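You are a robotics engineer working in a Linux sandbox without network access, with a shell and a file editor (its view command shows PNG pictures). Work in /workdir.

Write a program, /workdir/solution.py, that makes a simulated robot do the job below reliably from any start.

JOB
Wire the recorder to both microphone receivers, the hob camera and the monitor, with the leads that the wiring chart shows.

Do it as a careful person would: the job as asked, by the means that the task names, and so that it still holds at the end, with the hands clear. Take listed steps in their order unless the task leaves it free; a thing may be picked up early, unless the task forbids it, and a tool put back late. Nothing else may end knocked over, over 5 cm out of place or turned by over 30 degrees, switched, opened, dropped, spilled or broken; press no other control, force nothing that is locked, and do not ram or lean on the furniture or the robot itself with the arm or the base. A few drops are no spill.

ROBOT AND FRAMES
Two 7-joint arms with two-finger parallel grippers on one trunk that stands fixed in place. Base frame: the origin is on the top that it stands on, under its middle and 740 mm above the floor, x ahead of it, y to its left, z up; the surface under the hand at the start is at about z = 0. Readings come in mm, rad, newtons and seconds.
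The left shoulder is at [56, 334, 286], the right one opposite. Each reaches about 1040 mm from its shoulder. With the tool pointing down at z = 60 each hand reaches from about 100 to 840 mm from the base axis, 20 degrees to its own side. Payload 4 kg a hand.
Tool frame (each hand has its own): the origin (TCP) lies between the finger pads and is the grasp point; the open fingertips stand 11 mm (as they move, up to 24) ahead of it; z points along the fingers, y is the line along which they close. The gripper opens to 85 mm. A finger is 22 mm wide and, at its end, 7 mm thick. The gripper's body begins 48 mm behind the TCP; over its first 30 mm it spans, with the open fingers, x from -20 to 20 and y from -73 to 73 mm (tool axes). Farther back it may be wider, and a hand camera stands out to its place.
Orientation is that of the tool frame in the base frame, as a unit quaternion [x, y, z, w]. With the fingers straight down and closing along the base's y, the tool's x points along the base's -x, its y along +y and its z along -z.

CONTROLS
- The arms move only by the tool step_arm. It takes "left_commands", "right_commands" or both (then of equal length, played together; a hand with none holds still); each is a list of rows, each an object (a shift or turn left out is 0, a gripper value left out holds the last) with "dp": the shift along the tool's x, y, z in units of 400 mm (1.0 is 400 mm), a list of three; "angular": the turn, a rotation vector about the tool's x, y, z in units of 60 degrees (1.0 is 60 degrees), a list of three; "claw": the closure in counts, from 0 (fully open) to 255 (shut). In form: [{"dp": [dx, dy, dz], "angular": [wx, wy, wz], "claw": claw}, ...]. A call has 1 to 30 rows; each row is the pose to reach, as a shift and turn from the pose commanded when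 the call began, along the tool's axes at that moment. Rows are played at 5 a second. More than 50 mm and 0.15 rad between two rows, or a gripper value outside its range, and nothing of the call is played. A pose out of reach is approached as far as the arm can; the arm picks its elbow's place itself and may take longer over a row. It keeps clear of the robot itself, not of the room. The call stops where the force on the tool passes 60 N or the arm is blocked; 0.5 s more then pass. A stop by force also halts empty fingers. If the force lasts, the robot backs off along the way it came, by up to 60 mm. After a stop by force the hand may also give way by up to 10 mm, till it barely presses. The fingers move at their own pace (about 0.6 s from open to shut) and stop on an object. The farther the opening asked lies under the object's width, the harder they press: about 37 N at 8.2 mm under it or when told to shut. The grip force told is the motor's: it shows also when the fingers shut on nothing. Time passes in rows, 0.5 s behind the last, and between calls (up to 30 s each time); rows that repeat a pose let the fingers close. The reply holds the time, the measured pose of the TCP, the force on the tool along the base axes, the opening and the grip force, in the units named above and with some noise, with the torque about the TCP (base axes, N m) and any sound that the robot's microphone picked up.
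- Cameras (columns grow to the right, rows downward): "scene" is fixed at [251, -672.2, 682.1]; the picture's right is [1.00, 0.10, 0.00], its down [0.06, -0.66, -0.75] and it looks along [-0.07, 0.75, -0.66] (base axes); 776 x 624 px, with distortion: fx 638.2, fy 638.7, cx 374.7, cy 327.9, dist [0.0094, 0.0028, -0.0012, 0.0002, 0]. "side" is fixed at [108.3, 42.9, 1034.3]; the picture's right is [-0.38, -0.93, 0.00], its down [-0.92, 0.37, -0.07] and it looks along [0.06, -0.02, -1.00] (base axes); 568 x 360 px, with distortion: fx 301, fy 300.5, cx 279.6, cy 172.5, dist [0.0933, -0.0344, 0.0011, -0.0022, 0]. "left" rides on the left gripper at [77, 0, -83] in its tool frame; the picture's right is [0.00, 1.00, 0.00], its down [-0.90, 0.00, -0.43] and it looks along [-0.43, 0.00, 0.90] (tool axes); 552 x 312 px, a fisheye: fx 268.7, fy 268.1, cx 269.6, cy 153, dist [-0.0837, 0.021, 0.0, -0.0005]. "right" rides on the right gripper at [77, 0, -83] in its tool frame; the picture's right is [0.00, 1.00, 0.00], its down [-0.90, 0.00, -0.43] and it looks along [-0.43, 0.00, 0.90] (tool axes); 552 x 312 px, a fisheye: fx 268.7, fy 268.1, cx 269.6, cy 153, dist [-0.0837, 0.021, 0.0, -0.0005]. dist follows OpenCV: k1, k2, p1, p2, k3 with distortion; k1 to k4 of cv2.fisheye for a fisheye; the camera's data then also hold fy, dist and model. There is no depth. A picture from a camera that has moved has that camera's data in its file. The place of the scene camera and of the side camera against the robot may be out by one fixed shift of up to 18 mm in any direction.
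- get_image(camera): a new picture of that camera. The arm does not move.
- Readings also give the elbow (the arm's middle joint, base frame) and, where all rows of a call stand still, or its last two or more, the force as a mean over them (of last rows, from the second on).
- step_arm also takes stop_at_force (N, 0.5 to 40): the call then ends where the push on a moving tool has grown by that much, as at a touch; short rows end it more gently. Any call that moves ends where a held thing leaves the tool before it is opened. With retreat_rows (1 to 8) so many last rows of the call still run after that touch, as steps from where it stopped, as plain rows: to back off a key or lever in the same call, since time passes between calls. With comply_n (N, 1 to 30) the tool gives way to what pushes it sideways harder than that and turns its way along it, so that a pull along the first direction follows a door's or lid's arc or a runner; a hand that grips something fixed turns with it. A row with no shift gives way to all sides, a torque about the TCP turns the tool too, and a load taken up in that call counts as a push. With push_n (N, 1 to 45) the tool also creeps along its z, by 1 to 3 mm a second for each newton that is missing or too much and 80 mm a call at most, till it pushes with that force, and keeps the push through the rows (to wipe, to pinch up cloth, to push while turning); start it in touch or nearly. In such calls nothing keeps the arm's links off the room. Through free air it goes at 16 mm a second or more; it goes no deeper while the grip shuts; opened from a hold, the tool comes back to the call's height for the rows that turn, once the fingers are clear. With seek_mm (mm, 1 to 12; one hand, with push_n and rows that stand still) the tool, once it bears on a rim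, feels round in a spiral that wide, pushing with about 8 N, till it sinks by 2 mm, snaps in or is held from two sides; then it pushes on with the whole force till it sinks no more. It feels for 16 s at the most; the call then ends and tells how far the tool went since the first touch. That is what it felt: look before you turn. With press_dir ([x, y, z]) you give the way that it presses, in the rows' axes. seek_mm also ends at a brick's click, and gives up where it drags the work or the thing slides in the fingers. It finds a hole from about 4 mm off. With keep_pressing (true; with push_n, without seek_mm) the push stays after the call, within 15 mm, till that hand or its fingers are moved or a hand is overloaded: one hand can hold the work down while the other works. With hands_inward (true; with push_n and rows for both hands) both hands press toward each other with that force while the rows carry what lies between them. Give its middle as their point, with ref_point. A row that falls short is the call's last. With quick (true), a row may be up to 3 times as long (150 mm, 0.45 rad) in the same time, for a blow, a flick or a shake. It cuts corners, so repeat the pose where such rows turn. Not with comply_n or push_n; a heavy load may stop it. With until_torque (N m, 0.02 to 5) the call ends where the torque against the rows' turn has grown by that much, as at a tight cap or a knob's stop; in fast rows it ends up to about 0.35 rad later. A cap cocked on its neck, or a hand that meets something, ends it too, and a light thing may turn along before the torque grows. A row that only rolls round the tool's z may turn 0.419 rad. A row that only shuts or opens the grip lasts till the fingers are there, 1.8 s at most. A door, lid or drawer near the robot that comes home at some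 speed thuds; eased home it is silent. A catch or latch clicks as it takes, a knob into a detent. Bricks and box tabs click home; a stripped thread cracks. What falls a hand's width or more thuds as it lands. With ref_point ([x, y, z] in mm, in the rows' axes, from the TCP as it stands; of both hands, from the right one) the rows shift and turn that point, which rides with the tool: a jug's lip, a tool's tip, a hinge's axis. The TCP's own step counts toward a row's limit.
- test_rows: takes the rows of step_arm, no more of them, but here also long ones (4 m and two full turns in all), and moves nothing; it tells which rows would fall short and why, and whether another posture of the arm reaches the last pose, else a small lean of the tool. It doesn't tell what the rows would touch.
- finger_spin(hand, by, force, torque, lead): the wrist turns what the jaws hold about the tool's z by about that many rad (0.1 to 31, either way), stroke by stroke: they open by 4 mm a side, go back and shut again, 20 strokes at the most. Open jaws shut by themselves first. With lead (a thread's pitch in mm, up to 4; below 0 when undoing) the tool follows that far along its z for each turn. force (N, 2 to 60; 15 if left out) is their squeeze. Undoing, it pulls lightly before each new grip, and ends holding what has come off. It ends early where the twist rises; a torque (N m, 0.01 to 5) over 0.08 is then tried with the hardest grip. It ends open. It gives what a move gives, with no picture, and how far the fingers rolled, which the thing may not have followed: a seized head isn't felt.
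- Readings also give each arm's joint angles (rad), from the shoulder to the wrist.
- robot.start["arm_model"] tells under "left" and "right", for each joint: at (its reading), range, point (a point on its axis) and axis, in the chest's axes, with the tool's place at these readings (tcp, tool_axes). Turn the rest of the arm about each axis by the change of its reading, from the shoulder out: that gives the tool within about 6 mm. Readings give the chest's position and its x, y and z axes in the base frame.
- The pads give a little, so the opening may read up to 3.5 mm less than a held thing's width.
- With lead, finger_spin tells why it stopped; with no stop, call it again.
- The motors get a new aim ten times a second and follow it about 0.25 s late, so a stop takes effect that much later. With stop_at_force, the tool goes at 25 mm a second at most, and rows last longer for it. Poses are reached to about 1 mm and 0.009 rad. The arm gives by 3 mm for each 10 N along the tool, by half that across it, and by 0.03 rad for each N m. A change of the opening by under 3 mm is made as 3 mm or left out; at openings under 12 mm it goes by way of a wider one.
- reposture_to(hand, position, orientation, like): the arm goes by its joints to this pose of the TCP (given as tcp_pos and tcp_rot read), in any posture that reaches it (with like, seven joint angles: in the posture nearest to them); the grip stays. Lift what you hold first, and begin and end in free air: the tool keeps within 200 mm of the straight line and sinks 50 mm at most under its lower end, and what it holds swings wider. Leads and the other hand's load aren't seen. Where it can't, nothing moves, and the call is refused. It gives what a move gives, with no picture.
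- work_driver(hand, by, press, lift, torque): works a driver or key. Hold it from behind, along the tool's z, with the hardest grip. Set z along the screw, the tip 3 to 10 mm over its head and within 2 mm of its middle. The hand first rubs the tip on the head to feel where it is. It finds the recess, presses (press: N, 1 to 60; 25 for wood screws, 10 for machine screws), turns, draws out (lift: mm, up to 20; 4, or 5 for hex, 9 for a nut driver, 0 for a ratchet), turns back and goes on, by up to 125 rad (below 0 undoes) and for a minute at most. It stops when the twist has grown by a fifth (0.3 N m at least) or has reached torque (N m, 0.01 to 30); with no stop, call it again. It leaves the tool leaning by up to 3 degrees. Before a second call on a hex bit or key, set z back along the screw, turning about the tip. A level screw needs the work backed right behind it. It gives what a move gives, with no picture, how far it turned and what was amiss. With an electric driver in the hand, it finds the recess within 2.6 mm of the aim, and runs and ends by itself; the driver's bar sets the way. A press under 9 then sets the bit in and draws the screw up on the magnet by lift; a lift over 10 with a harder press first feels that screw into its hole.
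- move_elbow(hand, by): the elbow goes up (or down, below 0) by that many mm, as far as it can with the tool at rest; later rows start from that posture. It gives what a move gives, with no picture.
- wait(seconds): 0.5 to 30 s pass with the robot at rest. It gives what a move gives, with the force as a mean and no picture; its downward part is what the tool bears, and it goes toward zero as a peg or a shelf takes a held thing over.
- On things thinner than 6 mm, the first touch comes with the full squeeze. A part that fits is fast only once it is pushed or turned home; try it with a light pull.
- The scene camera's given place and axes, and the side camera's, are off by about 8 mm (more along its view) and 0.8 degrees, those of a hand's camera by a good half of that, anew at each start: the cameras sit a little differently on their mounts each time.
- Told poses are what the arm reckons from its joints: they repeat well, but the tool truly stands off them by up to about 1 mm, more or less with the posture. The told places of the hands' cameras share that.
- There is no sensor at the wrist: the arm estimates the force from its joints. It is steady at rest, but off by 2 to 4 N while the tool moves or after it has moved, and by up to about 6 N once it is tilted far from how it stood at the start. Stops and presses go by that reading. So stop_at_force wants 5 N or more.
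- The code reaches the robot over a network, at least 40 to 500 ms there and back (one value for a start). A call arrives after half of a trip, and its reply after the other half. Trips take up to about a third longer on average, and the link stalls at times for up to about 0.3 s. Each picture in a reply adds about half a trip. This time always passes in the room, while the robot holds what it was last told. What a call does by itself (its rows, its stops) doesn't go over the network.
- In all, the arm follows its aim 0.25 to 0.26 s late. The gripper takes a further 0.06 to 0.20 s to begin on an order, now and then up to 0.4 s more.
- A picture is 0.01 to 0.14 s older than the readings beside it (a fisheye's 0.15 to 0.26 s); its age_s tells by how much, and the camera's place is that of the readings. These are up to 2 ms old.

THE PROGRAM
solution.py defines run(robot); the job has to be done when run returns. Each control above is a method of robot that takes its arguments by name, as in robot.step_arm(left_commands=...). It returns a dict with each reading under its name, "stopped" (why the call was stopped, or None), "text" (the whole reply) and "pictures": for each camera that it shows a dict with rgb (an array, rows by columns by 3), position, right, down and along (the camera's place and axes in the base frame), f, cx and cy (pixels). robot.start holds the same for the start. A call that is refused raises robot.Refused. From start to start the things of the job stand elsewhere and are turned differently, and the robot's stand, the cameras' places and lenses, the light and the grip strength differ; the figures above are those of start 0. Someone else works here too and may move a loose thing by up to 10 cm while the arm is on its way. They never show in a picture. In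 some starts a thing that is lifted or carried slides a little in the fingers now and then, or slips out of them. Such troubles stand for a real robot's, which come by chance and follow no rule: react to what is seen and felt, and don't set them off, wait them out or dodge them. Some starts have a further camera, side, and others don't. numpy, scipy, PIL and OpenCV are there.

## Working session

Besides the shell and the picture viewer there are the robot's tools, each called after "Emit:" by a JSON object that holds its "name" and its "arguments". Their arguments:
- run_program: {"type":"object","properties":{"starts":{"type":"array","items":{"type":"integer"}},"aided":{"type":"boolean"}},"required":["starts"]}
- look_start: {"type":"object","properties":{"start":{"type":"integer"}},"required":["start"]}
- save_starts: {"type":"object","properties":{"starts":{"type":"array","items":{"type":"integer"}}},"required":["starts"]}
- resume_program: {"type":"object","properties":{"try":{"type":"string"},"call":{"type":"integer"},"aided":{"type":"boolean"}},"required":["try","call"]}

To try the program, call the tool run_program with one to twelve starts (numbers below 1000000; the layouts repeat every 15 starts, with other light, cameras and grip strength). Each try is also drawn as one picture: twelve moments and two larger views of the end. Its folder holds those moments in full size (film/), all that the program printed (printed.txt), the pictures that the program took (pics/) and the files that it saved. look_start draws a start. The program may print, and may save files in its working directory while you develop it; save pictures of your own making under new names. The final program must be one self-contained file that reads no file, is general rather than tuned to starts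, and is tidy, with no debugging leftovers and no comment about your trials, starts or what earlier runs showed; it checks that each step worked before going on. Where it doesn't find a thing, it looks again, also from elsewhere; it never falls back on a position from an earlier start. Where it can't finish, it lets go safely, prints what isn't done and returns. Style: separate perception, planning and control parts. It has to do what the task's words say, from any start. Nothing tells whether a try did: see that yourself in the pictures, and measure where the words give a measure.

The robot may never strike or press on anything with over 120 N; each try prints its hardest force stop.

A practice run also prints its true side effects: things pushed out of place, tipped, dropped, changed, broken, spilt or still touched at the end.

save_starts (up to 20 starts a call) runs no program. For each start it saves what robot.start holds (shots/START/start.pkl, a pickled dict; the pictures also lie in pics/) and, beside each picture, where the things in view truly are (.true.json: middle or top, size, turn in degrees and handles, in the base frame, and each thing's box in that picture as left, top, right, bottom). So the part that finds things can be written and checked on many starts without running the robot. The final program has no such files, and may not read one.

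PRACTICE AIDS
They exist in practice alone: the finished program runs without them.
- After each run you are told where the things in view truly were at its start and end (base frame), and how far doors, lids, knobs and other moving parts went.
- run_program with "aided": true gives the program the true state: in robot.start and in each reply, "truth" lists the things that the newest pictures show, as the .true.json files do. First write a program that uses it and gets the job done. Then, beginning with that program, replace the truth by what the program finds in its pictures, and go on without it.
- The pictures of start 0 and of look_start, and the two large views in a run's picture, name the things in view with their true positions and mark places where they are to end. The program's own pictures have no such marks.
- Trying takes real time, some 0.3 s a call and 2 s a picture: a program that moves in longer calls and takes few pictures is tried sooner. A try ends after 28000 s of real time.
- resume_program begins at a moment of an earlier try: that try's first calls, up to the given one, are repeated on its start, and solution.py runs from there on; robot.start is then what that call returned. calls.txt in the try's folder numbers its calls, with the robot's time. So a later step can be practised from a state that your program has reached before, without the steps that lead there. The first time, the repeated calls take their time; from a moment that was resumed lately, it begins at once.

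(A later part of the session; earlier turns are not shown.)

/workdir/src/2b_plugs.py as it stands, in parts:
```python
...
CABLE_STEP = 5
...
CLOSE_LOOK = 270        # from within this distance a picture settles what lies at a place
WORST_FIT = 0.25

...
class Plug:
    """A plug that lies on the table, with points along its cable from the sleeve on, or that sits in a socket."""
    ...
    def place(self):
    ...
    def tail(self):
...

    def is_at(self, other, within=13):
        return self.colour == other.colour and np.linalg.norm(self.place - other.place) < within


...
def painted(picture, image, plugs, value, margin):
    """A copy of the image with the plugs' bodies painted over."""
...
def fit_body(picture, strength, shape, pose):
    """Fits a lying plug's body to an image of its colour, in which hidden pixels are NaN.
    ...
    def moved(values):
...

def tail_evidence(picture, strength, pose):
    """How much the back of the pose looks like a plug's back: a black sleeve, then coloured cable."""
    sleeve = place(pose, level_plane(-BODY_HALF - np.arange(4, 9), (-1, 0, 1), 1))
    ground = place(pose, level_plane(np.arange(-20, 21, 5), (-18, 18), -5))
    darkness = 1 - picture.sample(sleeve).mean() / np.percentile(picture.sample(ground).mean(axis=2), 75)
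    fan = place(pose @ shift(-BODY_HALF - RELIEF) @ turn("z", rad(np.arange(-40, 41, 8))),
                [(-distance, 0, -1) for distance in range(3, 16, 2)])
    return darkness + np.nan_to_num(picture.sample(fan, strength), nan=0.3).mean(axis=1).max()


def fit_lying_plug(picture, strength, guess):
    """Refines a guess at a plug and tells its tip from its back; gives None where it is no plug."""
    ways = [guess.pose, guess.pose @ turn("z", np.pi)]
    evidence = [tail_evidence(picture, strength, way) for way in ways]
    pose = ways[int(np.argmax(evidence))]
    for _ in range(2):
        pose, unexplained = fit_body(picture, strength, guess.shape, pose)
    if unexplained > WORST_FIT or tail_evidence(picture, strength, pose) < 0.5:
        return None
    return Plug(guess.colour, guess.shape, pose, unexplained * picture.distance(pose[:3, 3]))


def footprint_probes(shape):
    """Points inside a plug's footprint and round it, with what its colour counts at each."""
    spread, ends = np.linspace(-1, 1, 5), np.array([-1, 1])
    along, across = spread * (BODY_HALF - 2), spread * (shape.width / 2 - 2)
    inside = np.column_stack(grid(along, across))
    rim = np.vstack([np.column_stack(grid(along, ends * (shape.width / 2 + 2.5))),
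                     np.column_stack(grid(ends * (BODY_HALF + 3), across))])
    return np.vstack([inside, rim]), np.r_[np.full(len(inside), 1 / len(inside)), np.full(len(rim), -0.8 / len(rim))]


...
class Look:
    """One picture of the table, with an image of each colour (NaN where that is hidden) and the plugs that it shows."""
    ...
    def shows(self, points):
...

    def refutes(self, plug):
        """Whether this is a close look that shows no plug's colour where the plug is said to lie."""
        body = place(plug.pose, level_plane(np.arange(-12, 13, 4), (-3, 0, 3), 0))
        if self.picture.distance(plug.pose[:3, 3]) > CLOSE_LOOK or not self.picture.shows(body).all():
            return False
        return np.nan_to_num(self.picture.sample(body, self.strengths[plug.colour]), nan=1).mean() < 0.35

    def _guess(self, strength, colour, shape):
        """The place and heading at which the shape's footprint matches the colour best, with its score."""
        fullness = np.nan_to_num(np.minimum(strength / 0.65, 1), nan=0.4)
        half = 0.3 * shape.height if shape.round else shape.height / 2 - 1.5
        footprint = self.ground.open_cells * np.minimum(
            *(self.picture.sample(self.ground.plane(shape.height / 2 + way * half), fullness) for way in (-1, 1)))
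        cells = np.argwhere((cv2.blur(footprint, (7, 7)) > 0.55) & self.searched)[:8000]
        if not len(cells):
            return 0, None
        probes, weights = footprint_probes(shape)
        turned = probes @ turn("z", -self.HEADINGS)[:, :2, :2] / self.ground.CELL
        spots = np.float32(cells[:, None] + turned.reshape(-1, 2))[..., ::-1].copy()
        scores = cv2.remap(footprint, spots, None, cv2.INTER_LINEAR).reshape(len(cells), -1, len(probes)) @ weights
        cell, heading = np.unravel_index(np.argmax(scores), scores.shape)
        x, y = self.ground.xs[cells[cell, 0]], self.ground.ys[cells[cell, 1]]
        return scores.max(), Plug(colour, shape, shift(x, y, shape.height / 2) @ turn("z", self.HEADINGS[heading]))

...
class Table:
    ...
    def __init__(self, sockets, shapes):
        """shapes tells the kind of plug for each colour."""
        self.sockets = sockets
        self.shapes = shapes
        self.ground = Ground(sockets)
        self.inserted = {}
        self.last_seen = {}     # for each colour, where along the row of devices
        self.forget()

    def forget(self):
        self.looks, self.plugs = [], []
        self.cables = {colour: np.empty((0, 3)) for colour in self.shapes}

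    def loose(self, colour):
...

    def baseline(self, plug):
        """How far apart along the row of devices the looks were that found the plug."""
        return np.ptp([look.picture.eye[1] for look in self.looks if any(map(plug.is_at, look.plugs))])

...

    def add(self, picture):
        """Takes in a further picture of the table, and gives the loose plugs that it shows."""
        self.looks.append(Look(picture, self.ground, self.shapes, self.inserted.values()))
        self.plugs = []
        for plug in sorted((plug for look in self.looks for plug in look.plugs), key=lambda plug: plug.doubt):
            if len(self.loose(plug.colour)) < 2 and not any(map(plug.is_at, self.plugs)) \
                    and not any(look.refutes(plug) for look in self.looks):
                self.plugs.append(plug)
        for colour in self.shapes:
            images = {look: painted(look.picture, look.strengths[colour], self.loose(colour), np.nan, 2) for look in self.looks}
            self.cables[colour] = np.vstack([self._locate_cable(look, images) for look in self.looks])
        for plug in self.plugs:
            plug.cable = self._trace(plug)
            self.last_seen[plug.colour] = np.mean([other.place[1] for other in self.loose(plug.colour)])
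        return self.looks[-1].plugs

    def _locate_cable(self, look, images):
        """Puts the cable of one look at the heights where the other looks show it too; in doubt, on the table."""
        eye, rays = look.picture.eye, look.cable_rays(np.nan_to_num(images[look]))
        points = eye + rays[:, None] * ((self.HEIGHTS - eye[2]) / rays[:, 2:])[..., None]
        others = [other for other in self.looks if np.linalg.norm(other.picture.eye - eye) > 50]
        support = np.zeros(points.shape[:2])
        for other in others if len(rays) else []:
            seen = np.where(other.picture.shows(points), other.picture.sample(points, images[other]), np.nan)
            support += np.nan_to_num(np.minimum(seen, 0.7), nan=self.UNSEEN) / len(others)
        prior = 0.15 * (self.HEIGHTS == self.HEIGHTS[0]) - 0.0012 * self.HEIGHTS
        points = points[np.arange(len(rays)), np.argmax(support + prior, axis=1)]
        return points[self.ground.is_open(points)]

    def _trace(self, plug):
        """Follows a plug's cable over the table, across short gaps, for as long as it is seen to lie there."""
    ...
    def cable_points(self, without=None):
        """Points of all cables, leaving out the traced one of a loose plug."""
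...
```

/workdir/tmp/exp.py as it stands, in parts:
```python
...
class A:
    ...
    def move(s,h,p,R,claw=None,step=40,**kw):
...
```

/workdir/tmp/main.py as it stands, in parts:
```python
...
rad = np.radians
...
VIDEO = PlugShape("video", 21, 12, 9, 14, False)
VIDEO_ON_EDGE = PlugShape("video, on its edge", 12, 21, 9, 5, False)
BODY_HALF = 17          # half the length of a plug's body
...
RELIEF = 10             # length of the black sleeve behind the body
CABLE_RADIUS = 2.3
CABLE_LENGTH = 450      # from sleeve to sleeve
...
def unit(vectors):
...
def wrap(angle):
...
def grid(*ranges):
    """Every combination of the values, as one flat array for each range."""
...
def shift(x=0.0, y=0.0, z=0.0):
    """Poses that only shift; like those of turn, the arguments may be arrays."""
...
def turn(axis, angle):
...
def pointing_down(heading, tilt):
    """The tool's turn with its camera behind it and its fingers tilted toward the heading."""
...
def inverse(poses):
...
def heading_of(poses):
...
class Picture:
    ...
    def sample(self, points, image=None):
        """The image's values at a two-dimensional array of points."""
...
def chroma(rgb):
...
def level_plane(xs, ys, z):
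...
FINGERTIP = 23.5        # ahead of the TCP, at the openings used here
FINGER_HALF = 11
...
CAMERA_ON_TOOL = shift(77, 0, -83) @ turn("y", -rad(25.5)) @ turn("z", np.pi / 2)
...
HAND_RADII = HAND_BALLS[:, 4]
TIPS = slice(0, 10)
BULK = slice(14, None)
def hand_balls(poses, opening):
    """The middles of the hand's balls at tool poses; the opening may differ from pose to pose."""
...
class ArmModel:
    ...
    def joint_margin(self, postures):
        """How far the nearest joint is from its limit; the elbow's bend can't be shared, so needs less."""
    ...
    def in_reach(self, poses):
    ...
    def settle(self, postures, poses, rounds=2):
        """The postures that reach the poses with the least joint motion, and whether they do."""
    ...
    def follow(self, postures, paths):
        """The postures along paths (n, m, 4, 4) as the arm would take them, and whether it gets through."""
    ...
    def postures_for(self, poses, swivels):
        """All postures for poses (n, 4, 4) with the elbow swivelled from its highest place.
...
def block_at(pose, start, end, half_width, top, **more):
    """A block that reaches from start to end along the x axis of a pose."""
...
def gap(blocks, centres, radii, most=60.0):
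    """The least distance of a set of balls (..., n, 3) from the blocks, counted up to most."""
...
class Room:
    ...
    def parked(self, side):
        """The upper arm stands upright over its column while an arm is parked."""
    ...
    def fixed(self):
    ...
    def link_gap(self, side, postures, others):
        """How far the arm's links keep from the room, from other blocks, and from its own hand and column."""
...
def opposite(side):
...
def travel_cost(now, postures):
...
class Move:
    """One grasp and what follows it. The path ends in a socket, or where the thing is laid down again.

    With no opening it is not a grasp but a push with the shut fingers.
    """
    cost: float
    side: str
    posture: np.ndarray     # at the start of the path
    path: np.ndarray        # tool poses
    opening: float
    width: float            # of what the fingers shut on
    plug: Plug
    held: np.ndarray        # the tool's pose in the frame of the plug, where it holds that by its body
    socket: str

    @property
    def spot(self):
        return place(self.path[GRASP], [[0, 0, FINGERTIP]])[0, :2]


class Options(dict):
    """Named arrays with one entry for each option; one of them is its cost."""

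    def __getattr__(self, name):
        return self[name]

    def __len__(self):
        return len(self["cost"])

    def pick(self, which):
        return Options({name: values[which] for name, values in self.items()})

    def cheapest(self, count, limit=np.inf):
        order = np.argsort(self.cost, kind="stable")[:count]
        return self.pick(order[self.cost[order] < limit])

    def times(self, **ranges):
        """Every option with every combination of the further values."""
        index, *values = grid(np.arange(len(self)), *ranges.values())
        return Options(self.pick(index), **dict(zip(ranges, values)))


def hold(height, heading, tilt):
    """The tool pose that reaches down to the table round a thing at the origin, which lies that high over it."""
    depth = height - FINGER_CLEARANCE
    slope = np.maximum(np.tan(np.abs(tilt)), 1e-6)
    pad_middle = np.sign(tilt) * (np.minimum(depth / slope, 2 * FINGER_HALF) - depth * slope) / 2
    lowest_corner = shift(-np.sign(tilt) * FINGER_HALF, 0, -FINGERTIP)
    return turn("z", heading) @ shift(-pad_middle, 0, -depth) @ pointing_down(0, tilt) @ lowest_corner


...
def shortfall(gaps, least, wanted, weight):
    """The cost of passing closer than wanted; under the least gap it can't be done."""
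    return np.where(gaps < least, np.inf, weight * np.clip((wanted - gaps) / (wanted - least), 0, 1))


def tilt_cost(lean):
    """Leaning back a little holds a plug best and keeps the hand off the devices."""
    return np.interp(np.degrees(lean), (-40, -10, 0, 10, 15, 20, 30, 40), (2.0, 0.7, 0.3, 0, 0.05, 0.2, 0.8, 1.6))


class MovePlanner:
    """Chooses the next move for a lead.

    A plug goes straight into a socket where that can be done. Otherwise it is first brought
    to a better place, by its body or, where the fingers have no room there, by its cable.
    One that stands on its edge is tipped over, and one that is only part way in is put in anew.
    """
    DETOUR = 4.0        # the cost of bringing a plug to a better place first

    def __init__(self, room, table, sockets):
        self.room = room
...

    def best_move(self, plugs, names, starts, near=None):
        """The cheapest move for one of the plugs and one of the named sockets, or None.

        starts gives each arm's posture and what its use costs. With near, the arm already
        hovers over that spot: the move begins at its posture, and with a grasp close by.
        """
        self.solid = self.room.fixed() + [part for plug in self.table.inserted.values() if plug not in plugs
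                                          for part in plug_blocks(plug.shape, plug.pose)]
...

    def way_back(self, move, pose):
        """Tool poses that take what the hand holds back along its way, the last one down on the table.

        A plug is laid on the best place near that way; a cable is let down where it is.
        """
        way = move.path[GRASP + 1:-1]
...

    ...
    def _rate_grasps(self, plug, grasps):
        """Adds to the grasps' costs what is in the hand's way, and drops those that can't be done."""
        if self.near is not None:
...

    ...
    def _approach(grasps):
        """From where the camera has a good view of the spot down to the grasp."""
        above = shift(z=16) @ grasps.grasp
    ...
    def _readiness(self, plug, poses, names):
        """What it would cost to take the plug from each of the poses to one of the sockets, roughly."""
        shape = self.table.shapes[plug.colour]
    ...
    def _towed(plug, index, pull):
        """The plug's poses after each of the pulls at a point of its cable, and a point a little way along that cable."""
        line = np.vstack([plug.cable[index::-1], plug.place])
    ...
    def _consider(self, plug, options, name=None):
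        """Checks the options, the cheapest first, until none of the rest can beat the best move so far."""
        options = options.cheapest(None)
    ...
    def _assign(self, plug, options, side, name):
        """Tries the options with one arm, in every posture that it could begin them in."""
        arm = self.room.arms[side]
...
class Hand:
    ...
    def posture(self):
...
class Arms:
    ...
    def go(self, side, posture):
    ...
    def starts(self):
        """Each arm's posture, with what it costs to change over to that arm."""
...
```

```bash
cd /workdir; python - <<'EOF'
s=open('src/2b_plugs.py').read()
s=s.replace("WORST_FIT = 0.25","WORST_FIT = 0.21")
s=s.replace('''    def is_at(self, other, within=13):
        return self.colour == other.colour and np.linalg.norm(self.place - other.place) < within
''','''    def is_at(self, other):
        """Whether the two are of one colour and overlap, and so must be the same plug."""
        own, others = (place(plug.pose, [(x, 0, 0) for x in (-10, 0, 10)])[:, :2] for plug in (self, other))
        return self.colour == other.colour and np.linalg.norm(own[:, None] - others, axis=2).min() < 10
''')
a=s.index("def tail_evidence"); b=s.index("def footprint_probes")
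s=s[:a]+'''def tail_evidence(picture, strength, pose):
    """How dark it is where the pose has its sleeve, and how fully a cable of the colour leads on from there."""
    sleeve = place(pose, level_plane(-BODY_HALF - np.arange(4, 9), (-1, 0, 1), 1))
    ground = place(pose, level_plane(np.arange(-20, 21, 5), (-18, 18), -5))
    grey = picture.rgb.max(axis=2)
    darkness = 1 - np.percentile(picture.sample(sleeve, grey), 35) / np.percentile(picture.sample(ground, grey), 75)
    fan = place(pose @ shift(-BODY_HALF - RELIEF) @ turn("z", rad(np.arange(-40, 41, 8))),
                [(-distance, 0, -1) for distance in range(3, 16, 2)])
    return darkness, np.nan_to_num(picture.sample(fan, strength), nan=0.3).mean(axis=1).max()


def fit_lying_plug(picture, strength, guess):
    """Refines a guess at a plug and tells its tip from its back; gives None where it is no plug."""
    pose = max((guess.pose, guess.pose @ turn("z", np.pi)), key=lambda way: sum(tail_evidence(picture, strength, way)))
    for _ in range(2):
        pose, unexplained = fit_body(picture, strength, guess.shape, pose)
    darkness, cable = tail_evidence(picture, strength, pose)
    if unexplained > WORST_FIT or darkness < 0.15 or darkness + cable < 0.5:
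        return None
    return Plug(guess.colour, guess.shape, pose, unexplained * picture.distance(pose[:3, 3]))


'''+s[b:]
a=s.index("    def refutes"); b=s.index("    def _guess")
s=s[:a]+'''    def refutes(self, plug):
        """Whether this is a close look that shows the bare table where the plug is said to lie."""
        picture = self.picture
        body = place(plug.pose, level_plane(np.arange(-12, 13, 4), (-3, 0, 3), 0))
        if picture.distance(plug.pose[:3, 3]) > CLOSE_LOOK or not picture.shows(body).all():
            return False
        rgb = picture.sample(body)
        lit = rgb.mean(axis=2) > 0.45 * np.median(picture.rgb)
        return np.mean(lit & (np.linalg.norm(chroma(rgb) - picture.camera.ground, axis=2) < 0.2)) > 0.55

'''+s[b:]
s=s.replace('''    def forget(self):
        self.looks, self.plugs = [], []
        self.cables = {colour: np.empty((0, 3)) for colour in self.shapes}
''','''    def forget(self, but_last=False):
        """Drops the looks once things have moved."""
        self.looks = self.looks[-1:] if but_last else []
        self._combine()
''')
s=s.replace('''        self.last_seen = {}     # for each colour, where along the row of devices
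        self.forget()
''','''        self.last_seen = {}     # for each colour, where along the row of devices
        self.looks = []
        self._combine()
''')
a=s.index("    def add(self, picture)"); b=s.index("    def _locate_cable")
s=s[:a]+'''    def add(self, picture):
        self.looks.append(Look(picture, self.ground, self.shapes, self.inserted.values()))
        self._combine()

    def _combine(self):
        """Takes each plug from the look that shows it best, and the cables from all looks together."""
        self.plugs, self.cables = [], {}
        for plug in sorted((plug for look in self.looks for plug in look.plugs), key=lambda plug: plug.doubt):
            known = len(self.loose(plug.colour)) == 2 or any(map(plug.is_at, self.plugs))
            if not known and not any(look.refutes(plug) for look in self.looks):
                self.plugs.append(plug)
        for colour in self.shapes:
            images = {look: painted(look.picture, look.strengths[colour], self.loose(colour), np.nan, 2)
                      for look in self.looks}
            self.cables[colour] = np.vstack([np.empty((0, 3)), *(self._locate_cable(look, images) for look in self.looks)])
        for plug in self.plugs:
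            plug.cable = self._trace(plug)
            self.last_seen[plug.colour] = np.mean([other.place[1] for other in self.loose(plug.colour)])

'''+s[b:]
s=s.replace('''    def baseline(self, plug):''','''    def twin(self, plug):
        """The plug at the lead's other end, or None where that is not known."""
        return next((other for other in [*self.inserted.values(), *self.plugs]
                     if other.colour == plug.colour and other is not plug), None)

    def baseline(self, plug):''')
open('src/2b_plugs.py','w').write(s)
EOF
cat > src/3c_moves.py <<'EOF'


# ======================================================================================
# Planning: how to take a plug and where to bring it
# ======================================================================================

CARRY_HEIGHT = 68       # of a plug's axis, over the plugs that are already seated
STAND_OFF = 14          # of a plug's tip from its socket
TOW_LIFT = 17
FINGER_CLEARANCE = 0.7  # over the table
CRAMPED = 75            # a plug that is nearer to the devices than this is hard to take
HOVER, ABOVE, GRASP = 0, 2, 3   # places in a move's path


@dataclass
class Move:
    """One grasp and what follows it. The path ends in a socket, or where the thing is laid down again."""
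    cost: float
    side: str
    posture: np.ndarray     # at the start of the path
    path: np.ndarray        # tool poses
    opening: float          # of the fingers before the grasp
    width: float            # of what they shut on
    leeway: tuple           # how much less or more they may hold
    release: float          # their opening afterwards
    plug: Plug
    held: np.ndarray        # the tool's pose in the frame of the plug, where it holds that by its body
    socket: str

    @property
    def spot(self):
        return place(self.path[GRASP], [[0, 0, FINGERTIP]])[0, :2]


class Options(dict):
    """Named arrays with one entry for each option; one of them is its cost."""

    def __getattr__(self, name):
        return self[name]

    def __len__(self):
        return len(self["cost"])

    def pick(self, which):
        return Options({name: values[which] for name, values in self.items()})

    def cheapest(self, count, limit=np.inf):
        order = np.argsort(self.cost, kind="stable")[:count]
        return self.pick(order[self.cost[order] < limit])

    def times(self, **ranges):
        """Every option with every combination of the further values."""
        index, *values = grid(np.arange(len(self)), *ranges.values())
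        return Options(self.pick(index), **dict(zip(ranges, values)))


def combinations(**ranges):
    return Options(cost=np.zeros(1)).times(**ranges)


def hold(height, lean, backward=0):
    """The tool pose that reaches down to the table round a thing at the origin, which lies that high over it.

    The fingers lean toward the thing's x axis; the camera is behind them or, with backward, before them.
    """
    depth, tilt = height - FINGER_CLEARANCE, lean * (1 - 2 * backward)
    slope = np.maximum(np.tan(np.abs(tilt)), 1e-6)
    pad_middle = np.sign(tilt) * (np.minimum(depth / slope, 2 * FINGER_HALF) - depth * slope) / 2
    lowest_corner = shift(-np.sign(tilt) * FINGER_HALF, 0, -FINGERTIP)
    return turn("z", np.pi * backward) @ shift(-pad_middle, 0, -depth) @ pointing_down(0, tilt) @ lowest_corner


def plug_blocks(shape, pose):
    z = pose[2, 3]
    return [block_at(pose, -BODY_HALF, BODY_HALF, shape.width / 2, z + shape.height / 2, bottom=z - shape.height / 2),
            block_at(pose, BODY_HALF, BODY_HALF + shape.tip_length, shape.tip_width / 2, z + 3, bottom=z - 3),
            block_at(pose, -BODY_HALF - RELIEF, -BODY_HALF, 4, z + 4, bottom=z - 4)]


def plug_balls(shape, poses):
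    """Middles and radii of balls along plugs at the poses, from the sleeve to the tip."""
    tips = BODY_HALF + np.array([0.35, 0.7, 1]) * (shape.tip_length - shape.tip_width / 2)
    return (place(poses, [(x, 0, 0) for x in (-24, -8, 8, *tips)]),
            np.array([5, *[shape.width / 2] * 2, *[shape.tip_width / 2] * 3]))


def level_gap(points, centres, radii, most=30.0):
    """How far a set of balls (..., n, 3) keeps from the points, as seen from above."""
    distances = KDTree(points[:, :2]).query(centres[..., :2], k=[3], distance_upper_bound=most + np.max(radii))[0]
    return np.minimum(distances[..., 0] - radii, most).min(axis=-1, initial=most)


def finger_gap(points, grasps, between):
    """How far a cable's points keep from the open fingers and, if asked, from the room between them."""
    spots = place(grasps.grasp, [[0, 0, FINGERTIP]])[:, 0]
    points = points[KDTree(spots[:, :2]).query(points[:, :2])[0] < 60]
    x, y, z = np.moveaxis(place(inverse(grasps.grasp), np.vstack([points, np.full((4, 3), 1e4)])), -1, 0)
    outward = np.abs(y) - grasps.opening[:, None] / 2
    off = np.maximum.reduce([np.abs(x) - FINGER_HALF, z - FINGERTIP, outward - 7 - 0.3 * np.maximum(10 - z, 0)])
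    return np.partition(off if between else np.maximum(off, -outward), 3)[:, 3] - CABLE_RADIUS


def straightened(home, jammed, socket):
    """The tool's pose at home for a plug that jammed as it had turned in the fingers.

    A jack's pin was in the hole at the jammed pose, which tells where it points from its body's middle.
    A video plug is taken to point down, as it does when its tail lay on a cable.
    """
    seat, reach = socket.pose @ shift(-BODY_HALF), BODY_HALF + socket.shape.tip_length
    if not socket.shape.round:
        return seat @ shift(reach) @ turn("y", -rad(6)) @ shift(-reach) @ inverse(seat) @ home
    body = jammed @ inverse(home) @ seat
    depth = place(inverse(socket.pose) @ body, [[reach, 0, 0]])[0, 0]
    x, y, z = place(inverse(body) @ socket.pose, [[depth, 0, 0]])[0]
    return seat @ shift(0, -y, 0) @ turn("y", np.clip(np.arctan2(z, x), -0.15, 0.15)) @ inverse(seat) @ home


def shortfall(gaps, least, wanted, weight):
    """The cost of passing closer than wanted; under the least gap it can't be done."""
    return np.where(gaps < least, np.inf, weight * np.clip((wanted - gaps) / (wanted - least), 0, 1))


def tilt_cost(lean):
    """Leaning back a little holds a plug best and keeps the hand off the devices."""
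    return np.interp(np.degrees(lean), (-40, -10, 0, 10, 15, 20, 30, 40), (2.0, 0.7, 0.3, 0, 0.05, 0.2, 0.8, 1.6))


class Grasper:
    """Lists the ways to take one plug, by its body or by its cable, with what is in the hand's way as costs.

    A grasp's own awkwardness is part of its cost. Its anchor is the pose of the thing once it is held.
    """

    def __init__(self, plug, table, solid, failed, near):
        self.plug = plug
        self.solid = solid
        self.failed = failed
        self.near = near
        self.loose = [part for other in table.plugs for part in plug_blocks(other.shape, other.pose)]
        self.cables = table.cable_points()
        self.foreign = table.cable_points(without=plug)

    def across(self):
        """Grasps across the plug's body. One that is askew turns the plug as the fingers shut, or holds it so."""
        plug, shape = self.plug, self.plug.shape
        grasps = combinations(
            askew=rad(np.arange(-45, 46, 15)), lean=rad([-40, -30, -20, -10, 0, 5, 10, 15, 20, 30, 40]),
            backward=(0, 1), along=(-4, -9, 2, 9, 31) if shape.round else (-4, -9, 2, 9), play=(13, 8))
        askew, lean, along = grasps.askew, grasps.lean, grasps.along
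        depth = 10 if shape is VIDEO_ON_EDGE else shape.height
        grasps["held"] = shift(along, 0, (shape.height - depth) / 2) @ hold(depth / 2, lean, grasps.backward)
        grasps["anchor"] = plug.pose @ shift(along) @ turn("z", askew) @ shift(-along)
        grasps["grasp"] = grasps.anchor @ grasps.held
        grasps["width"] = np.where(along > BODY_HALF, shape.tip_width, shape.width)
        grasps["opening"] = (grasps.width + grasps.play + 2 * FINGER_HALF * np.abs(np.sin(askew))) / np.cos(askew)
        grasps["under"] = np.full(len(grasps), 2.5)
        grasps["over"] = np.where(askew == 0, 1.8, grasps.opening - grasps.width - 2)
        grasps["awkward"] = (tilt_cost(lean) + 0.8 * grasps.backward + np.minimum(0.1 * np.abs(along + 4), 1.6)
                             + np.interp(np.abs(askew), rad([0, 15, 45]), (0, 0.9, 3.2)) + 0.08 * (13 - grasps.play))
        jammed = (askew != 0) & (gap(self.solid, *plug_balls(shape, grasps.anchor)) < 3)
        weak = (shape is VIDEO_ON_EDGE) & (np.abs(lean) > rad(25))
        grasps = self._rate(grasps.pick((grasps.opening < 64) & ~jammed & ~weak)).cheapest(None)
        kinds = np.column_stack([grasps.askew, grasps.lean, grasps.backward, grasps.along < 5])
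        return grasps.pick(np.unique(kinds, axis=0, return_index=True)[1])

    def end_to_end(self):
        """Grasps of a video plug between its tip and a rear corner, beside the sleeve; they need no room at its side."""
        plug, slant = self.plug, rad(8)
        grasps = combinations(side=(-1, 1), lean=rad([0, 6, 12]), backward=(0, 1), width=(44.5,), opening=(55,),
                              under=(25,), over=(8,))
        corner = shift(-BODY_HALF, 5.8 * grasps.side) @ turn("z", -grasps.side * (slant + np.pi / 2))
        pad = hold(plug.shape.height / 2, grasps.lean, grasps.backward)
        edge = place(pad, [(way * FINGER_HALF, 0, FINGERTIP) for way in (-1, 1)])[..., 0].max(axis=1)
        grasps["held"] = corner @ shift(-edge, grasps.side * (grasps.width / 2 - 0.7)) @ pad
        grasps["anchor"] = np.tile(plug.pose, (len(grasps), 1, 1))
        grasps["grasp"] = grasps.anchor @ grasps.held
        grasps["awkward"] = 3 + 0.3 * grasps.backward + 3 * grasps.lean
        return self._rate(grasps, least=0.3)

    def by_cable(self):
        cable = self.plug.cable
        grasps = combinations(index=np.arange(2, len(cable) - 2, 2), askew=rad([-45, -25, 0, 25, 45]),
                              lean=rad([-33, -22, -10, 0, 10, 22, 33]), backward=(0, 1),
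                              width=(2 * CABLE_RADIUS,), under=(2.5,), over=(1.8,))
        index, askew = grasps.index, grasps.askew
        forward = cable[index - 2] - cable[index + 2]
        heading = np.arctan2(forward[:, 1], forward[:, 0])
        grasps["anchor"] = shift(*cable[index].T, CABLE_RADIUS) @ turn("z", heading + askew)
        grasps["grasp"] = grasps.anchor @ hold(CABLE_RADIUS, grasps.lean, grasps.backward)
        grasps["opening"] = (20 + 22 * np.abs(np.sin(askew))) / np.cos(askew)
        grasps["awkward"] = (0.8 + 1.2 * askew ** 2 + 5 * grasps.lean ** 2 + 0.2 * grasps.backward
                             + index * CABLE_STEP / 120)
        return self._rate(grasps)

    def _rate(self, grasps, least=1.0):
        """Adds to the grasps' costs what is in the hand's way, and drops those that can't be done."""
        if self.near is not None:
            grasps = grasps.pick(np.linalg.norm(grasps.anchor[:, :2, 3] - self.near, axis=1) < 45)
        balls = hand_balls(grasps.grasp, grasps.opening)
        grasps["cost"] = (grasps.awkward + shortfall(gap(self.solid, balls, HAND_RADII), 3, 12, 1.5)
                          + shortfall((balls[..., 2] - HAND_RADII)[:, BULK].min(axis=1), 8, 15, 0.5)
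                          + shortfall(gap(self.loose, balls[:, TIPS], HAND_RADII[TIPS]), least, 5, 1.2))
        grasps = grasps.pick(np.isfinite(grasps.cost))
        if len(grasps) and not self.plug.socket:
            cable_gap = np.minimum(finger_gap(self.cables, grasps, False) + 1, finger_gap(self.foreign, grasps, True))
            grasps["cost"] = grasps.cost + np.interp(cable_gap, (-4, -1, 1, 4), (8, 2.5, 0.7, 0))
        for failed in self.failed:
            step = inverse(failed) @ grasps.grasp
            alike = (np.linalg.norm(step[:, :3, 3], axis=1) < 15) & (np.trace(step, axis1=1, axis2=2) > 3.9)
            grasps["cost"] = grasps.cost + 1.5 * alike
        return grasps


class MovePlanner:
    """Chooses the next move for a lead.

    A plug goes straight into a socket where that can be done. Otherwise it is first brought
    to a better place, by its body or, where the fingers have no room there, by its cable.
    One that stands on its edge is laid flat, and one that is only part way in is put in anew.
    """
    DETOUR = 4.0        # the cost of bringing a plug to a better place first

    def __init__(self, room, table, sockets):
        self.room = room
        self.table = table
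        self.sockets = sockets
        self.failed = []            # grasps that did not work

    def best_move(self, plugs, names, starts, near=None, make_way=()):
        """The cheapest move for one of the plugs and one of the named sockets, or None.

        starts gives each arm's posture and what its use costs. With near, the arm already
        hovers over that spot: the move begins at its posture, and with a grasp close by.
        With make_way, the plug is only to be taken away from before those sockets.
        """
        self.solid = self.room.fixed() + [part for plug in self.table.inserted.values() if plug not in plugs
                                          for part in plug_blocks(plug.shape, plug.pose)]
        self.lanes = [block_at(self.sockets[name].pose, -150, 0, 45, 50) for name in make_way]
        self.starts, self.near, self.best = starts, near, None
        graspers = [Grasper(plug, self.table, self.solid, self.failed, near) for plug in plugs]
        across = {grasper.plug: grasper.across() for grasper in graspers}
        for plug, grasps in across.items():
            if plug.socket:
                self._consider(plug, self._out_and_in(plug, grasps), plug.socket)
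            elif plug.shape is not VIDEO_ON_EDGE and not make_way:
                for name in names:
                    self._consider(plug, self._into_socket(plug, grasps, name, names), name)
        for grasper in [grasper for grasper in graspers if not grasper.plug.socket]:
            plug = grasper.plug
            for grasps in [across[plug], grasper.end_to_end()] if plug.shape is VIDEO else [across[plug]]:
                if len(grasps) and self._limit(plug) > self.DETOUR:
                    self._consider(plug, self._to_better_place(plug, grasps, names))
            if self._limit(plug) > self.DETOUR + 1 and len(pinches := grasper.by_cable()):
                self._consider(plug, self._tows(plug, pinches, names))
        return self.best

    def way_back(self, move, pose):
        """Tool poses that take what the hand holds back along its way, the last one down on the table.

        A plug is laid on the best place near that way; a cable is let down where it is.
        """
        way = move.path[GRASP + 1:-1]
        way = way[np.argmin(np.linalg.norm(way[:, :3, 3] - pose[:3, 3], axis=1))::-1]
        if move.held is None:
            return [pose, shift(z=move.path[GRASP][2, 3] - pose[2, 3]) @ pose]
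        index, back = grid(np.arange(len(way)), (15, 40, 65))
        over = shift(-back) @ way[index]
        down = shift(z=move.plug.shape.height / 2 - (over @ inverse(move.held))[:, 2, 3]) @ over
        steps = np.stack([over, (over + down) / 2, down], axis=1)
        clearance = gap(self.solid, hand_balls(steps, move.opening), HAND_RADII).min(axis=1)
        costs = (np.minimum(self._readiness(move.plug, down @ inverse(move.held), list(self.sockets)), 20)
                 + 0.1 * index + back / 100 + shortfall(clearance, 3, 12, 2)
                 + np.where(self.room.arms[move.side].in_reach(steps).all(axis=1), 0, np.inf))
        best = np.argmin(costs)
        return [*way[:index[best] + 1], over[best], down[best]] if np.isfinite(costs[best]) else [*way, move.path[GRASP]]

    def _out_of_turn(self, plug):
        """A lead's plug nearer the devices is to go first, or the other's cable would come to hang over it."""
        twin = self.table.twin(plug)
        if twin is None or twin.socket or plug.socket or twin.place[0] < plug.place[0] + 10:
            return 0
        return np.interp(self.table.ground.front - twin.place[0], (CRAMPED - 15, CRAMPED + 45), (9, 2))

    def _twist(self, plug, name, names):
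        """The left one of two plugs is to go to the left socket, or the lead would come to lie in a curl."""
        twin = self.table.twin(plug)
        if twin is None or len(names) < 2:
            return 0
        leftward = plug.pose[:2, 1] + twin.pose[:2, 1]
        is_left_socket = name == max(names, key=lambda other: self.sockets[other].pose[1, 3])
        return 0 if ((plug.place - twin.place) @ leftward > 0) == is_left_socket else 2.5

    def _limit(self, plug):
        """What a move of this plug may cost if it is to beat the best one so far."""
        return self.best.cost - self._out_of_turn(plug) if self.best else np.inf

    def _loose(self, but):
        return [part for plug in self.table.plugs if plug is not but for part in plug_blocks(plug.shape, plug.pose)]

    def _cables_over(self, plug, height):
        cables = self.table.cable_points(without=plug)
        return cables[cables[:, 2] > height]

    # ---- paths

    @staticmethod
    def _approach(grasps):
        """From where the camera has a good view of the spot down to the grasp."""
        above = shift(z=16) @ grasps.grasp
        return [shift(-share * grasps.aside, 0, share * 32) @ above @ shift(z=-share * 48)
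                for share in (1, 0.5, 0)] + [grasps.grasp]

    def _slide_out(self, plug, height):
        """The least shift after which the plug can rise to the height without scraping along anything or
        lifting a cable on its nose, and the cost of what remains of that."""
        length, angle = grid((0, 5, 10, 20, 30, 42), rad(np.arange(0, 360, 30)))
        offsets = length[:, None] * np.column_stack([np.cos(angle), np.sin(angle)])
        rising = shift(*offsets.T[..., None], np.linspace(0, height - plug.pose[2, 3], 7)) @ plug.pose
        balls, radii = plug_balls(plug.shape, rising)
        cover = level_gap(self._cables_over(plug, 5), balls[:, 0, 2:], radii[2:], most=3)
        pushed = gap(self._loose(but=plug), balls[:, 0], radii + 8, most=0)
        best = np.argmax(gap(self.solid, balls, radii, most=9).min(axis=1) + 0.6 * cover + 0.2 * pushed - 0.05 * length)
        return offsets[best], length[best] / 40 + np.interp(cover[best], (-3, 1), (3, 0))

    def _carry(self, plug, options, goal):
        """Poses of a held plug that gets clear, rises, and swings to the goal on a line that may bulge; adds their cost."""
        offset, cover_cost = self._slide_out(plug, options.height.max(initial=0))
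        first, last = options.anchor[:, :2, 3] + offset, goal[..., :2, 3]
        heading, low = heading_of(options.anchor), plug.pose[2, 3]
        swing = wrap(heading_of(goal) - heading)
        poses = [shift(*first.T, z) @ turn("z", heading) for z in (low + 4, (low + options.height) / 2)]
        for share in np.linspace(0, 1, 10):
            x, y = (first + share * (last - first)).T
            poses.append(shift(x - options.bulge * np.sin(np.pi * share), y, options.height)
                         @ turn("z", heading + share * swing) @ turn("x", share * options.roll))
        balls, radii = plug_balls(plug.shape, np.stack(poses[1:], axis=1))
        cost = cover_cost + shortfall(gap(self.solid, balls, radii).min(axis=1, initial=60), 2, 8, 0.5)
        for height in np.unique(options.height):
            these = options.height == height
            crossing = level_gap(self._cables_over(plug, height - 12), balls[these, 3:, 1::2], 14, most=5).min(axis=1)
            cost[these] += np.interp(crossing, (-6, 5), (1.5, 0))
        options["cost"] = options.cost + cost
        return poses

    def _into_socket(self, plug, grasps, name, names):
        shape, socket = plug.shape, self.sockets[name]
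        options = grasps.pick((np.abs(grasps.askew) < rad(35)) & (grasps.lean > rad(-5)) & (grasps.along < 5)).times(
            roll=rad([0, -15, 15, -30, 30] if shape.round else [0]), bulge=(0, 40, -35, 80), aside=(0, 35),
            height=(CARRY_HEIGHT,))
        options["cost"] = (options.cost + 1.6 * np.abs(options.roll) + np.abs(options.bulge) / 130 + options.aside / 150
                           + np.linalg.norm(socket.pose[:2, 3] - plug.place) / 300 + self._twist(plug, name, names)
                           + 2 * (np.abs(options.askew) > rad(20)))
        options = options.cheapest(1500, self._limit(plug))
        before = socket.pose @ shift(-BODY_HALF - shape.tip_length - STAND_OFF)
        entering = [pose @ turn("x", options.roll) for pose in (before, socket.pose @ shift(-BODY_HALF))]
        return self._with_path(options, self._carry(plug, options, before) + entering)

    def _out_and_in(self, plug, grasps):
        options = grasps.pick((grasps.askew == 0) & (grasps.lean > rad(-5)) & (grasps.along < 5)).times(aside=(0, 35))
        home = self.sockets[plug.socket].pose @ shift(-BODY_HALF)
        return self._with_path(options, [home @ shift(-plug.shape.tip_length - STAND_OFF), home])

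    def _with_path(self, options, plug_poses):
        options["path"] = np.stack(self._approach(options) + [pose @ options.held for pose in plug_poses], axis=1)
        options["release"] = options.width + 12
        options["tether"] = np.full(len(options), CABLE_LENGTH + RELIEF)
        return options

    def _readiness(self, plug, poses, names):
        """What it would cost to take the plug from each of the poses to one of the sockets, roughly."""
        shape = self.table.shapes[plug.colour]
        cables, loose = self.table.cable_points(without=plug), self._loose(but=plug)
        cheapest = np.full(len(poses), np.inf)
        for lean in rad([0, 10, 25]):
            held = shift(-4) @ hold(shape.height / 2, lean)
            balls = hand_balls(poses @ held, shape.width + 13)
            cost = (tilt_cost(lean) + shortfall(gap(self.solid, balls, HAND_RADII), 4, 35, 2.5)
                    + shortfall(gap(loose, balls[:, TIPS], HAND_RADII[TIPS]), 2, 25, 2))
            for arm, name in itertools.product(self.room.arms.values(), names):
                home = self.sockets[name].pose @ shift(-BODY_HALF - shape.tip_length - STAND_OFF)
                if arm.in_reach(home @ turn("x", rad([-25, 0, 25] if shape.round else [0])) @ held).any():
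                    far = np.linalg.norm(poses[:, :2, 3] - home[:2, 3], axis=1) / 500
                    cheapest = np.minimum(cheapest, np.where(arm.in_reach(poses @ held), cost + far, np.inf))
        body, radii = plug_balls(shape, poses)
        needed = radii + np.array([3, 14, 8, 0, 0, 0])
        return (cheapest + shortfall(gap(self.solid + loose, body, radii), 2, 15, 1)
                + np.interp(level_gap(cables, body, needed, most=15), (-8, 2, 15), (5, 1.2, 0))
                + np.interp(gap(self.lanes, body, radii), (-5, 20), (8, 0))
                + 0.8 * np.maximum(np.abs(heading_of(poses)) - 1.6, 0))

    def _to_better_place(self, plug, grasps, names):
        """Lays the plug down elsewhere. One on its edge is rolled so far that it falls flat when it is let go."""
        on_edge = plug.shape is VIDEO_ON_EDGE
        x, y, swing = grid(self.table.ground.front - np.arange(60, 201, 20), np.arange(-200, 201, 20),
                           rad(np.arange(-100, 101, 20)))
        goals = shift(x, plug.place[1] + y, plug.shape.height / 2 + 2 * on_edge) @ turn("z", heading_of(plug.pose) + swing)
        distance = np.linalg.norm(goals[:, :2, 3] - plug.place, axis=1)
        places = Options(goal=goals, cost=self._readiness(plug, goals, names) + distance / 100 + 0.6 * np.abs(swing))
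        places = places.pick(on_edge | (distance + 60 * np.abs(swing) > 30)).cheapest(200)
        options = grasps.times(choice=np.arange(len(places)), roll=rad([-48, 48] if on_edge else [0]), bulge=(0,),
                               aside=(0, 35), height=(36, CARRY_HEIGHT))
        options["cost"] = (self.DETOUR + options.cost - 0.5 * options.awkward + places.cost[options.choice]
                           + options.aside / 150 + (options.height - 36) / 100)
        options = options.cheapest(6000, self._limit(plug))
        goal = places.goal[options.choice]
        return self._with_path(options, self._carry(plug, options, goal) + [goal @ turn("x", options.roll)])

    @staticmethod
    def _towed(plug, index, pull):
        """The plug's poses after each of the pulls at a point of its cable, and a point a little way along that cable."""
        line = np.vstack([plug.cable[index::-1], plug.place])
        links = max(1, round((index * CABLE_STEP + BODY_HALF + RELIEF) / 55))
        marks = np.linspace(0, index + (BODY_HALF + RELIEF) / CABLE_STEP, links + 1)
        chain = line[np.minimum(np.round(marks).astype(int), index + 1)]
        lengths = np.linalg.norm(np.diff(chain, axis=0), axis=1)
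        chain = np.repeat(chain[:, None], len(pull), axis=1)
        for _ in range(25):
            chain[0] += pull / 25
            for link, length in enumerate(lengths):
                chain[link + 1] = chain[link] + length * unit(chain[link + 1] - chain[link])
        forward = chain[-1] - chain[-2]
        poses = shift(*chain[-1].T, plug.shape.height / 2) @ turn("z", np.arctan2(forward[:, 1], forward[:, 0]))
        return poses, np.column_stack([chain[max(links - 2, 0)], np.full(len(pull), 50)])

    def _tows(self, plug, grasps, names):
        grasps = grasps.cheapest(None)
        grasps = grasps.pick(np.array([np.sum(grasps.index[:k] == index) < 5 for k, index in enumerate(grasps.index)]))
        length, angle = grid((45, 70, 100, 135, 170), rad(np.arange(0, 360, 15)))
        pulls = length[:, None] * np.column_stack([np.cos(angle), np.sin(angle)])
        indices, of_grasp = np.unique(grasps.index, return_inverse=True)
        ends, tails = (np.concatenate(parts) for parts in zip(*(self._towed(plug, index, pulls) for index in indices)))
        second_tow = 13 - gap(self.solid, tails[:, None], 0, most=100) / 15
        gain = np.minimum(self._readiness(plug, ends, names), second_tow).reshape(len(indices), len(pulls))
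        options = Options(grasps, row=of_grasp).times(choice=np.arange(len(pulls)), aside=(0, 35), release=(36,))
        pull = pulls[options.choice]
        pushing = np.maximum((unit(pull) * unit(plug.place - options.anchor[:, :2, 3])).sum(axis=1), 0)
        options["cost"] = (self.DETOUR + options.cost + gain[options.row, options.choice] + length[options.choice] / 150
                           + 6 * pushing + options.aside / 150)
        options = options.cheapest(4000, self._limit(plug))
        pull = pulls[options.choice]
        lifted = [shift(*(share * pull).T, TOW_LIFT) @ options.grasp for share in np.linspace(0, 1, 7)]
        tips = place(np.stack(lifted[1:], axis=1), [[0, 0, FINGERTIP]])[:, :, 0]
        crossing = level_gap(self._cables_over(plug, TOW_LIFT - 3), tips, 16, most=5)
        options["cost"] = options.cost + np.interp(crossing, (-6, 5), (4, 0))
        options["path"] = np.stack(self._approach(options) + lifted + [shift(z=2 - TOW_LIFT) @ lifted[-1]], axis=1)
        options["tether"] = CABLE_LENGTH - options.index * CABLE_STEP
        return options

    # ---- the choice

    def _consider(self, plug, options, name=None):
        """Checks the options, the cheapest first, until none of the rest can beat the best move so far."""
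        options = options.cheapest(None)
        reachable = np.array([self.room.arms[side].in_reach(options.path).all(axis=1) for side in self.starts])
        options = options.pick(reachable.any(axis=0))
        for first in range(0, len(options), 60):
            some = options.pick(slice(first, first + 60))
            if some.cost[0] + 0.5 >= self._limit(plug):
                return
            some["cost"] = some.cost + self._rate_path(plug, some, name)
            some = some.cheapest(None, self._limit(plug))
            for side in self.starts:
                self._assign(plug, some.pick(self.room.arms[side].in_reach(some.path).all(axis=1)), side, name)

    def _rate_path(self, plug, options, name):
        """What the hand passes on its way, what hides the spot from its camera, and how taut the lead gets."""
        path = options.path
        openings = np.where(np.arange(path.shape[1]) <= GRASP, options.opening[:, None], options.width[:, None])
        openings[:, -1] = options.release
        balls = hand_balls(path, openings)
        gaps = gap(self.solid, balls, HAND_RADII)
        sight = np.linspace(options.anchor[:, :3, 3], (path[:, HOVER] @ CAMERA_ON_TOOL)[:, :3, 3], 12, axis=1)
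        cost = (shortfall(gaps[:, HOVER], 16, 25, 0.3) + shortfall(gaps[:, HOVER + 1:-1].min(axis=1), 3, 10, 0.6)
                + shortfall(gaps[:, -1], 2, 8, 0.8) + np.interp(gap(self.solid, sight[:, 1:], 0), (0, 10), (1.2, 0)))
        if name is None:
            cost += shortfall(gap(self._loose(but=plug), balls[:, -1, TIPS], HAND_RADII[TIPS]), 1, 6, 1)
        twin = self.table.twin(plug)
        if twin and twin.socket:
            slack = options.tether[:, None] - np.linalg.norm(path[:, GRASP:, :2, 3] - twin.tail[:2], axis=2)
            cost += np.where(slack.min(axis=1) < np.minimum(slack[:, 0] - 15, 70), np.inf, 0)
        return cost

    def _assign(self, plug, options, side, name):
        """Tries the options with one arm, in every posture that it could begin them in."""
        arm = self.room.arms[side]
        now, surcharge = self.starts[side]
        if not len(options):
            return
        if self.near is None:
            index, swivel, postures = arm.postures_for(options.path[:, HOVER], rad([0, -25, 25, -50, 50]))
            costs = options.cost[index] + surcharge + 0.5 * np.abs(swivel) + travel_cost(now, postures)
        else:
            index = np.arange(len(options))
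            postures, _ = arm.settle(np.tile(now, (len(options), 1)), options.path[:, HOVER], rounds=4)
            change = np.abs(postures - now).max(axis=1)
            costs = options.cost + np.where(change < 0.6, change, np.inf)
        tried = Options(index=index, posture=postures, cost=costs).cheapest(None, self._limit(plug))
        if not len(tried):
            return
        steps, sound = arm.follow(tried.posture, options.path[tried.index])
        sound &= np.abs(np.diff(steps, axis=1)).max(axis=(1, 2)) < 0.6
        tried["cost"] = np.where(sound, tried.cost + shortfall(arm.joint_margin(steps).min(axis=1), 0.15, 0.45, 1.2), np.inf)
        tried = Options(tried, steps=steps).cheapest(60, self._limit(plug))
        gaps = self.room.link_gap(side, tried.steps, self.room.parked(opposite(side))).min(axis=1, initial=60)
        tried["cost"] = tried.cost + shortfall(gaps, 15, 50, 1.0)
        tried = tried.cheapest(1, self._limit(plug))
        if len(tried):
            option = options.pick(tried.index[0])
            self.best = Move(tried.cost[0] + self._out_of_turn(plug), side, tried.posture[0], option.path, option.opening,
                             option.width, (option.under, option.over), option.release, plug, option.get("held"), name)
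EOF
```

```text
(no output)
```

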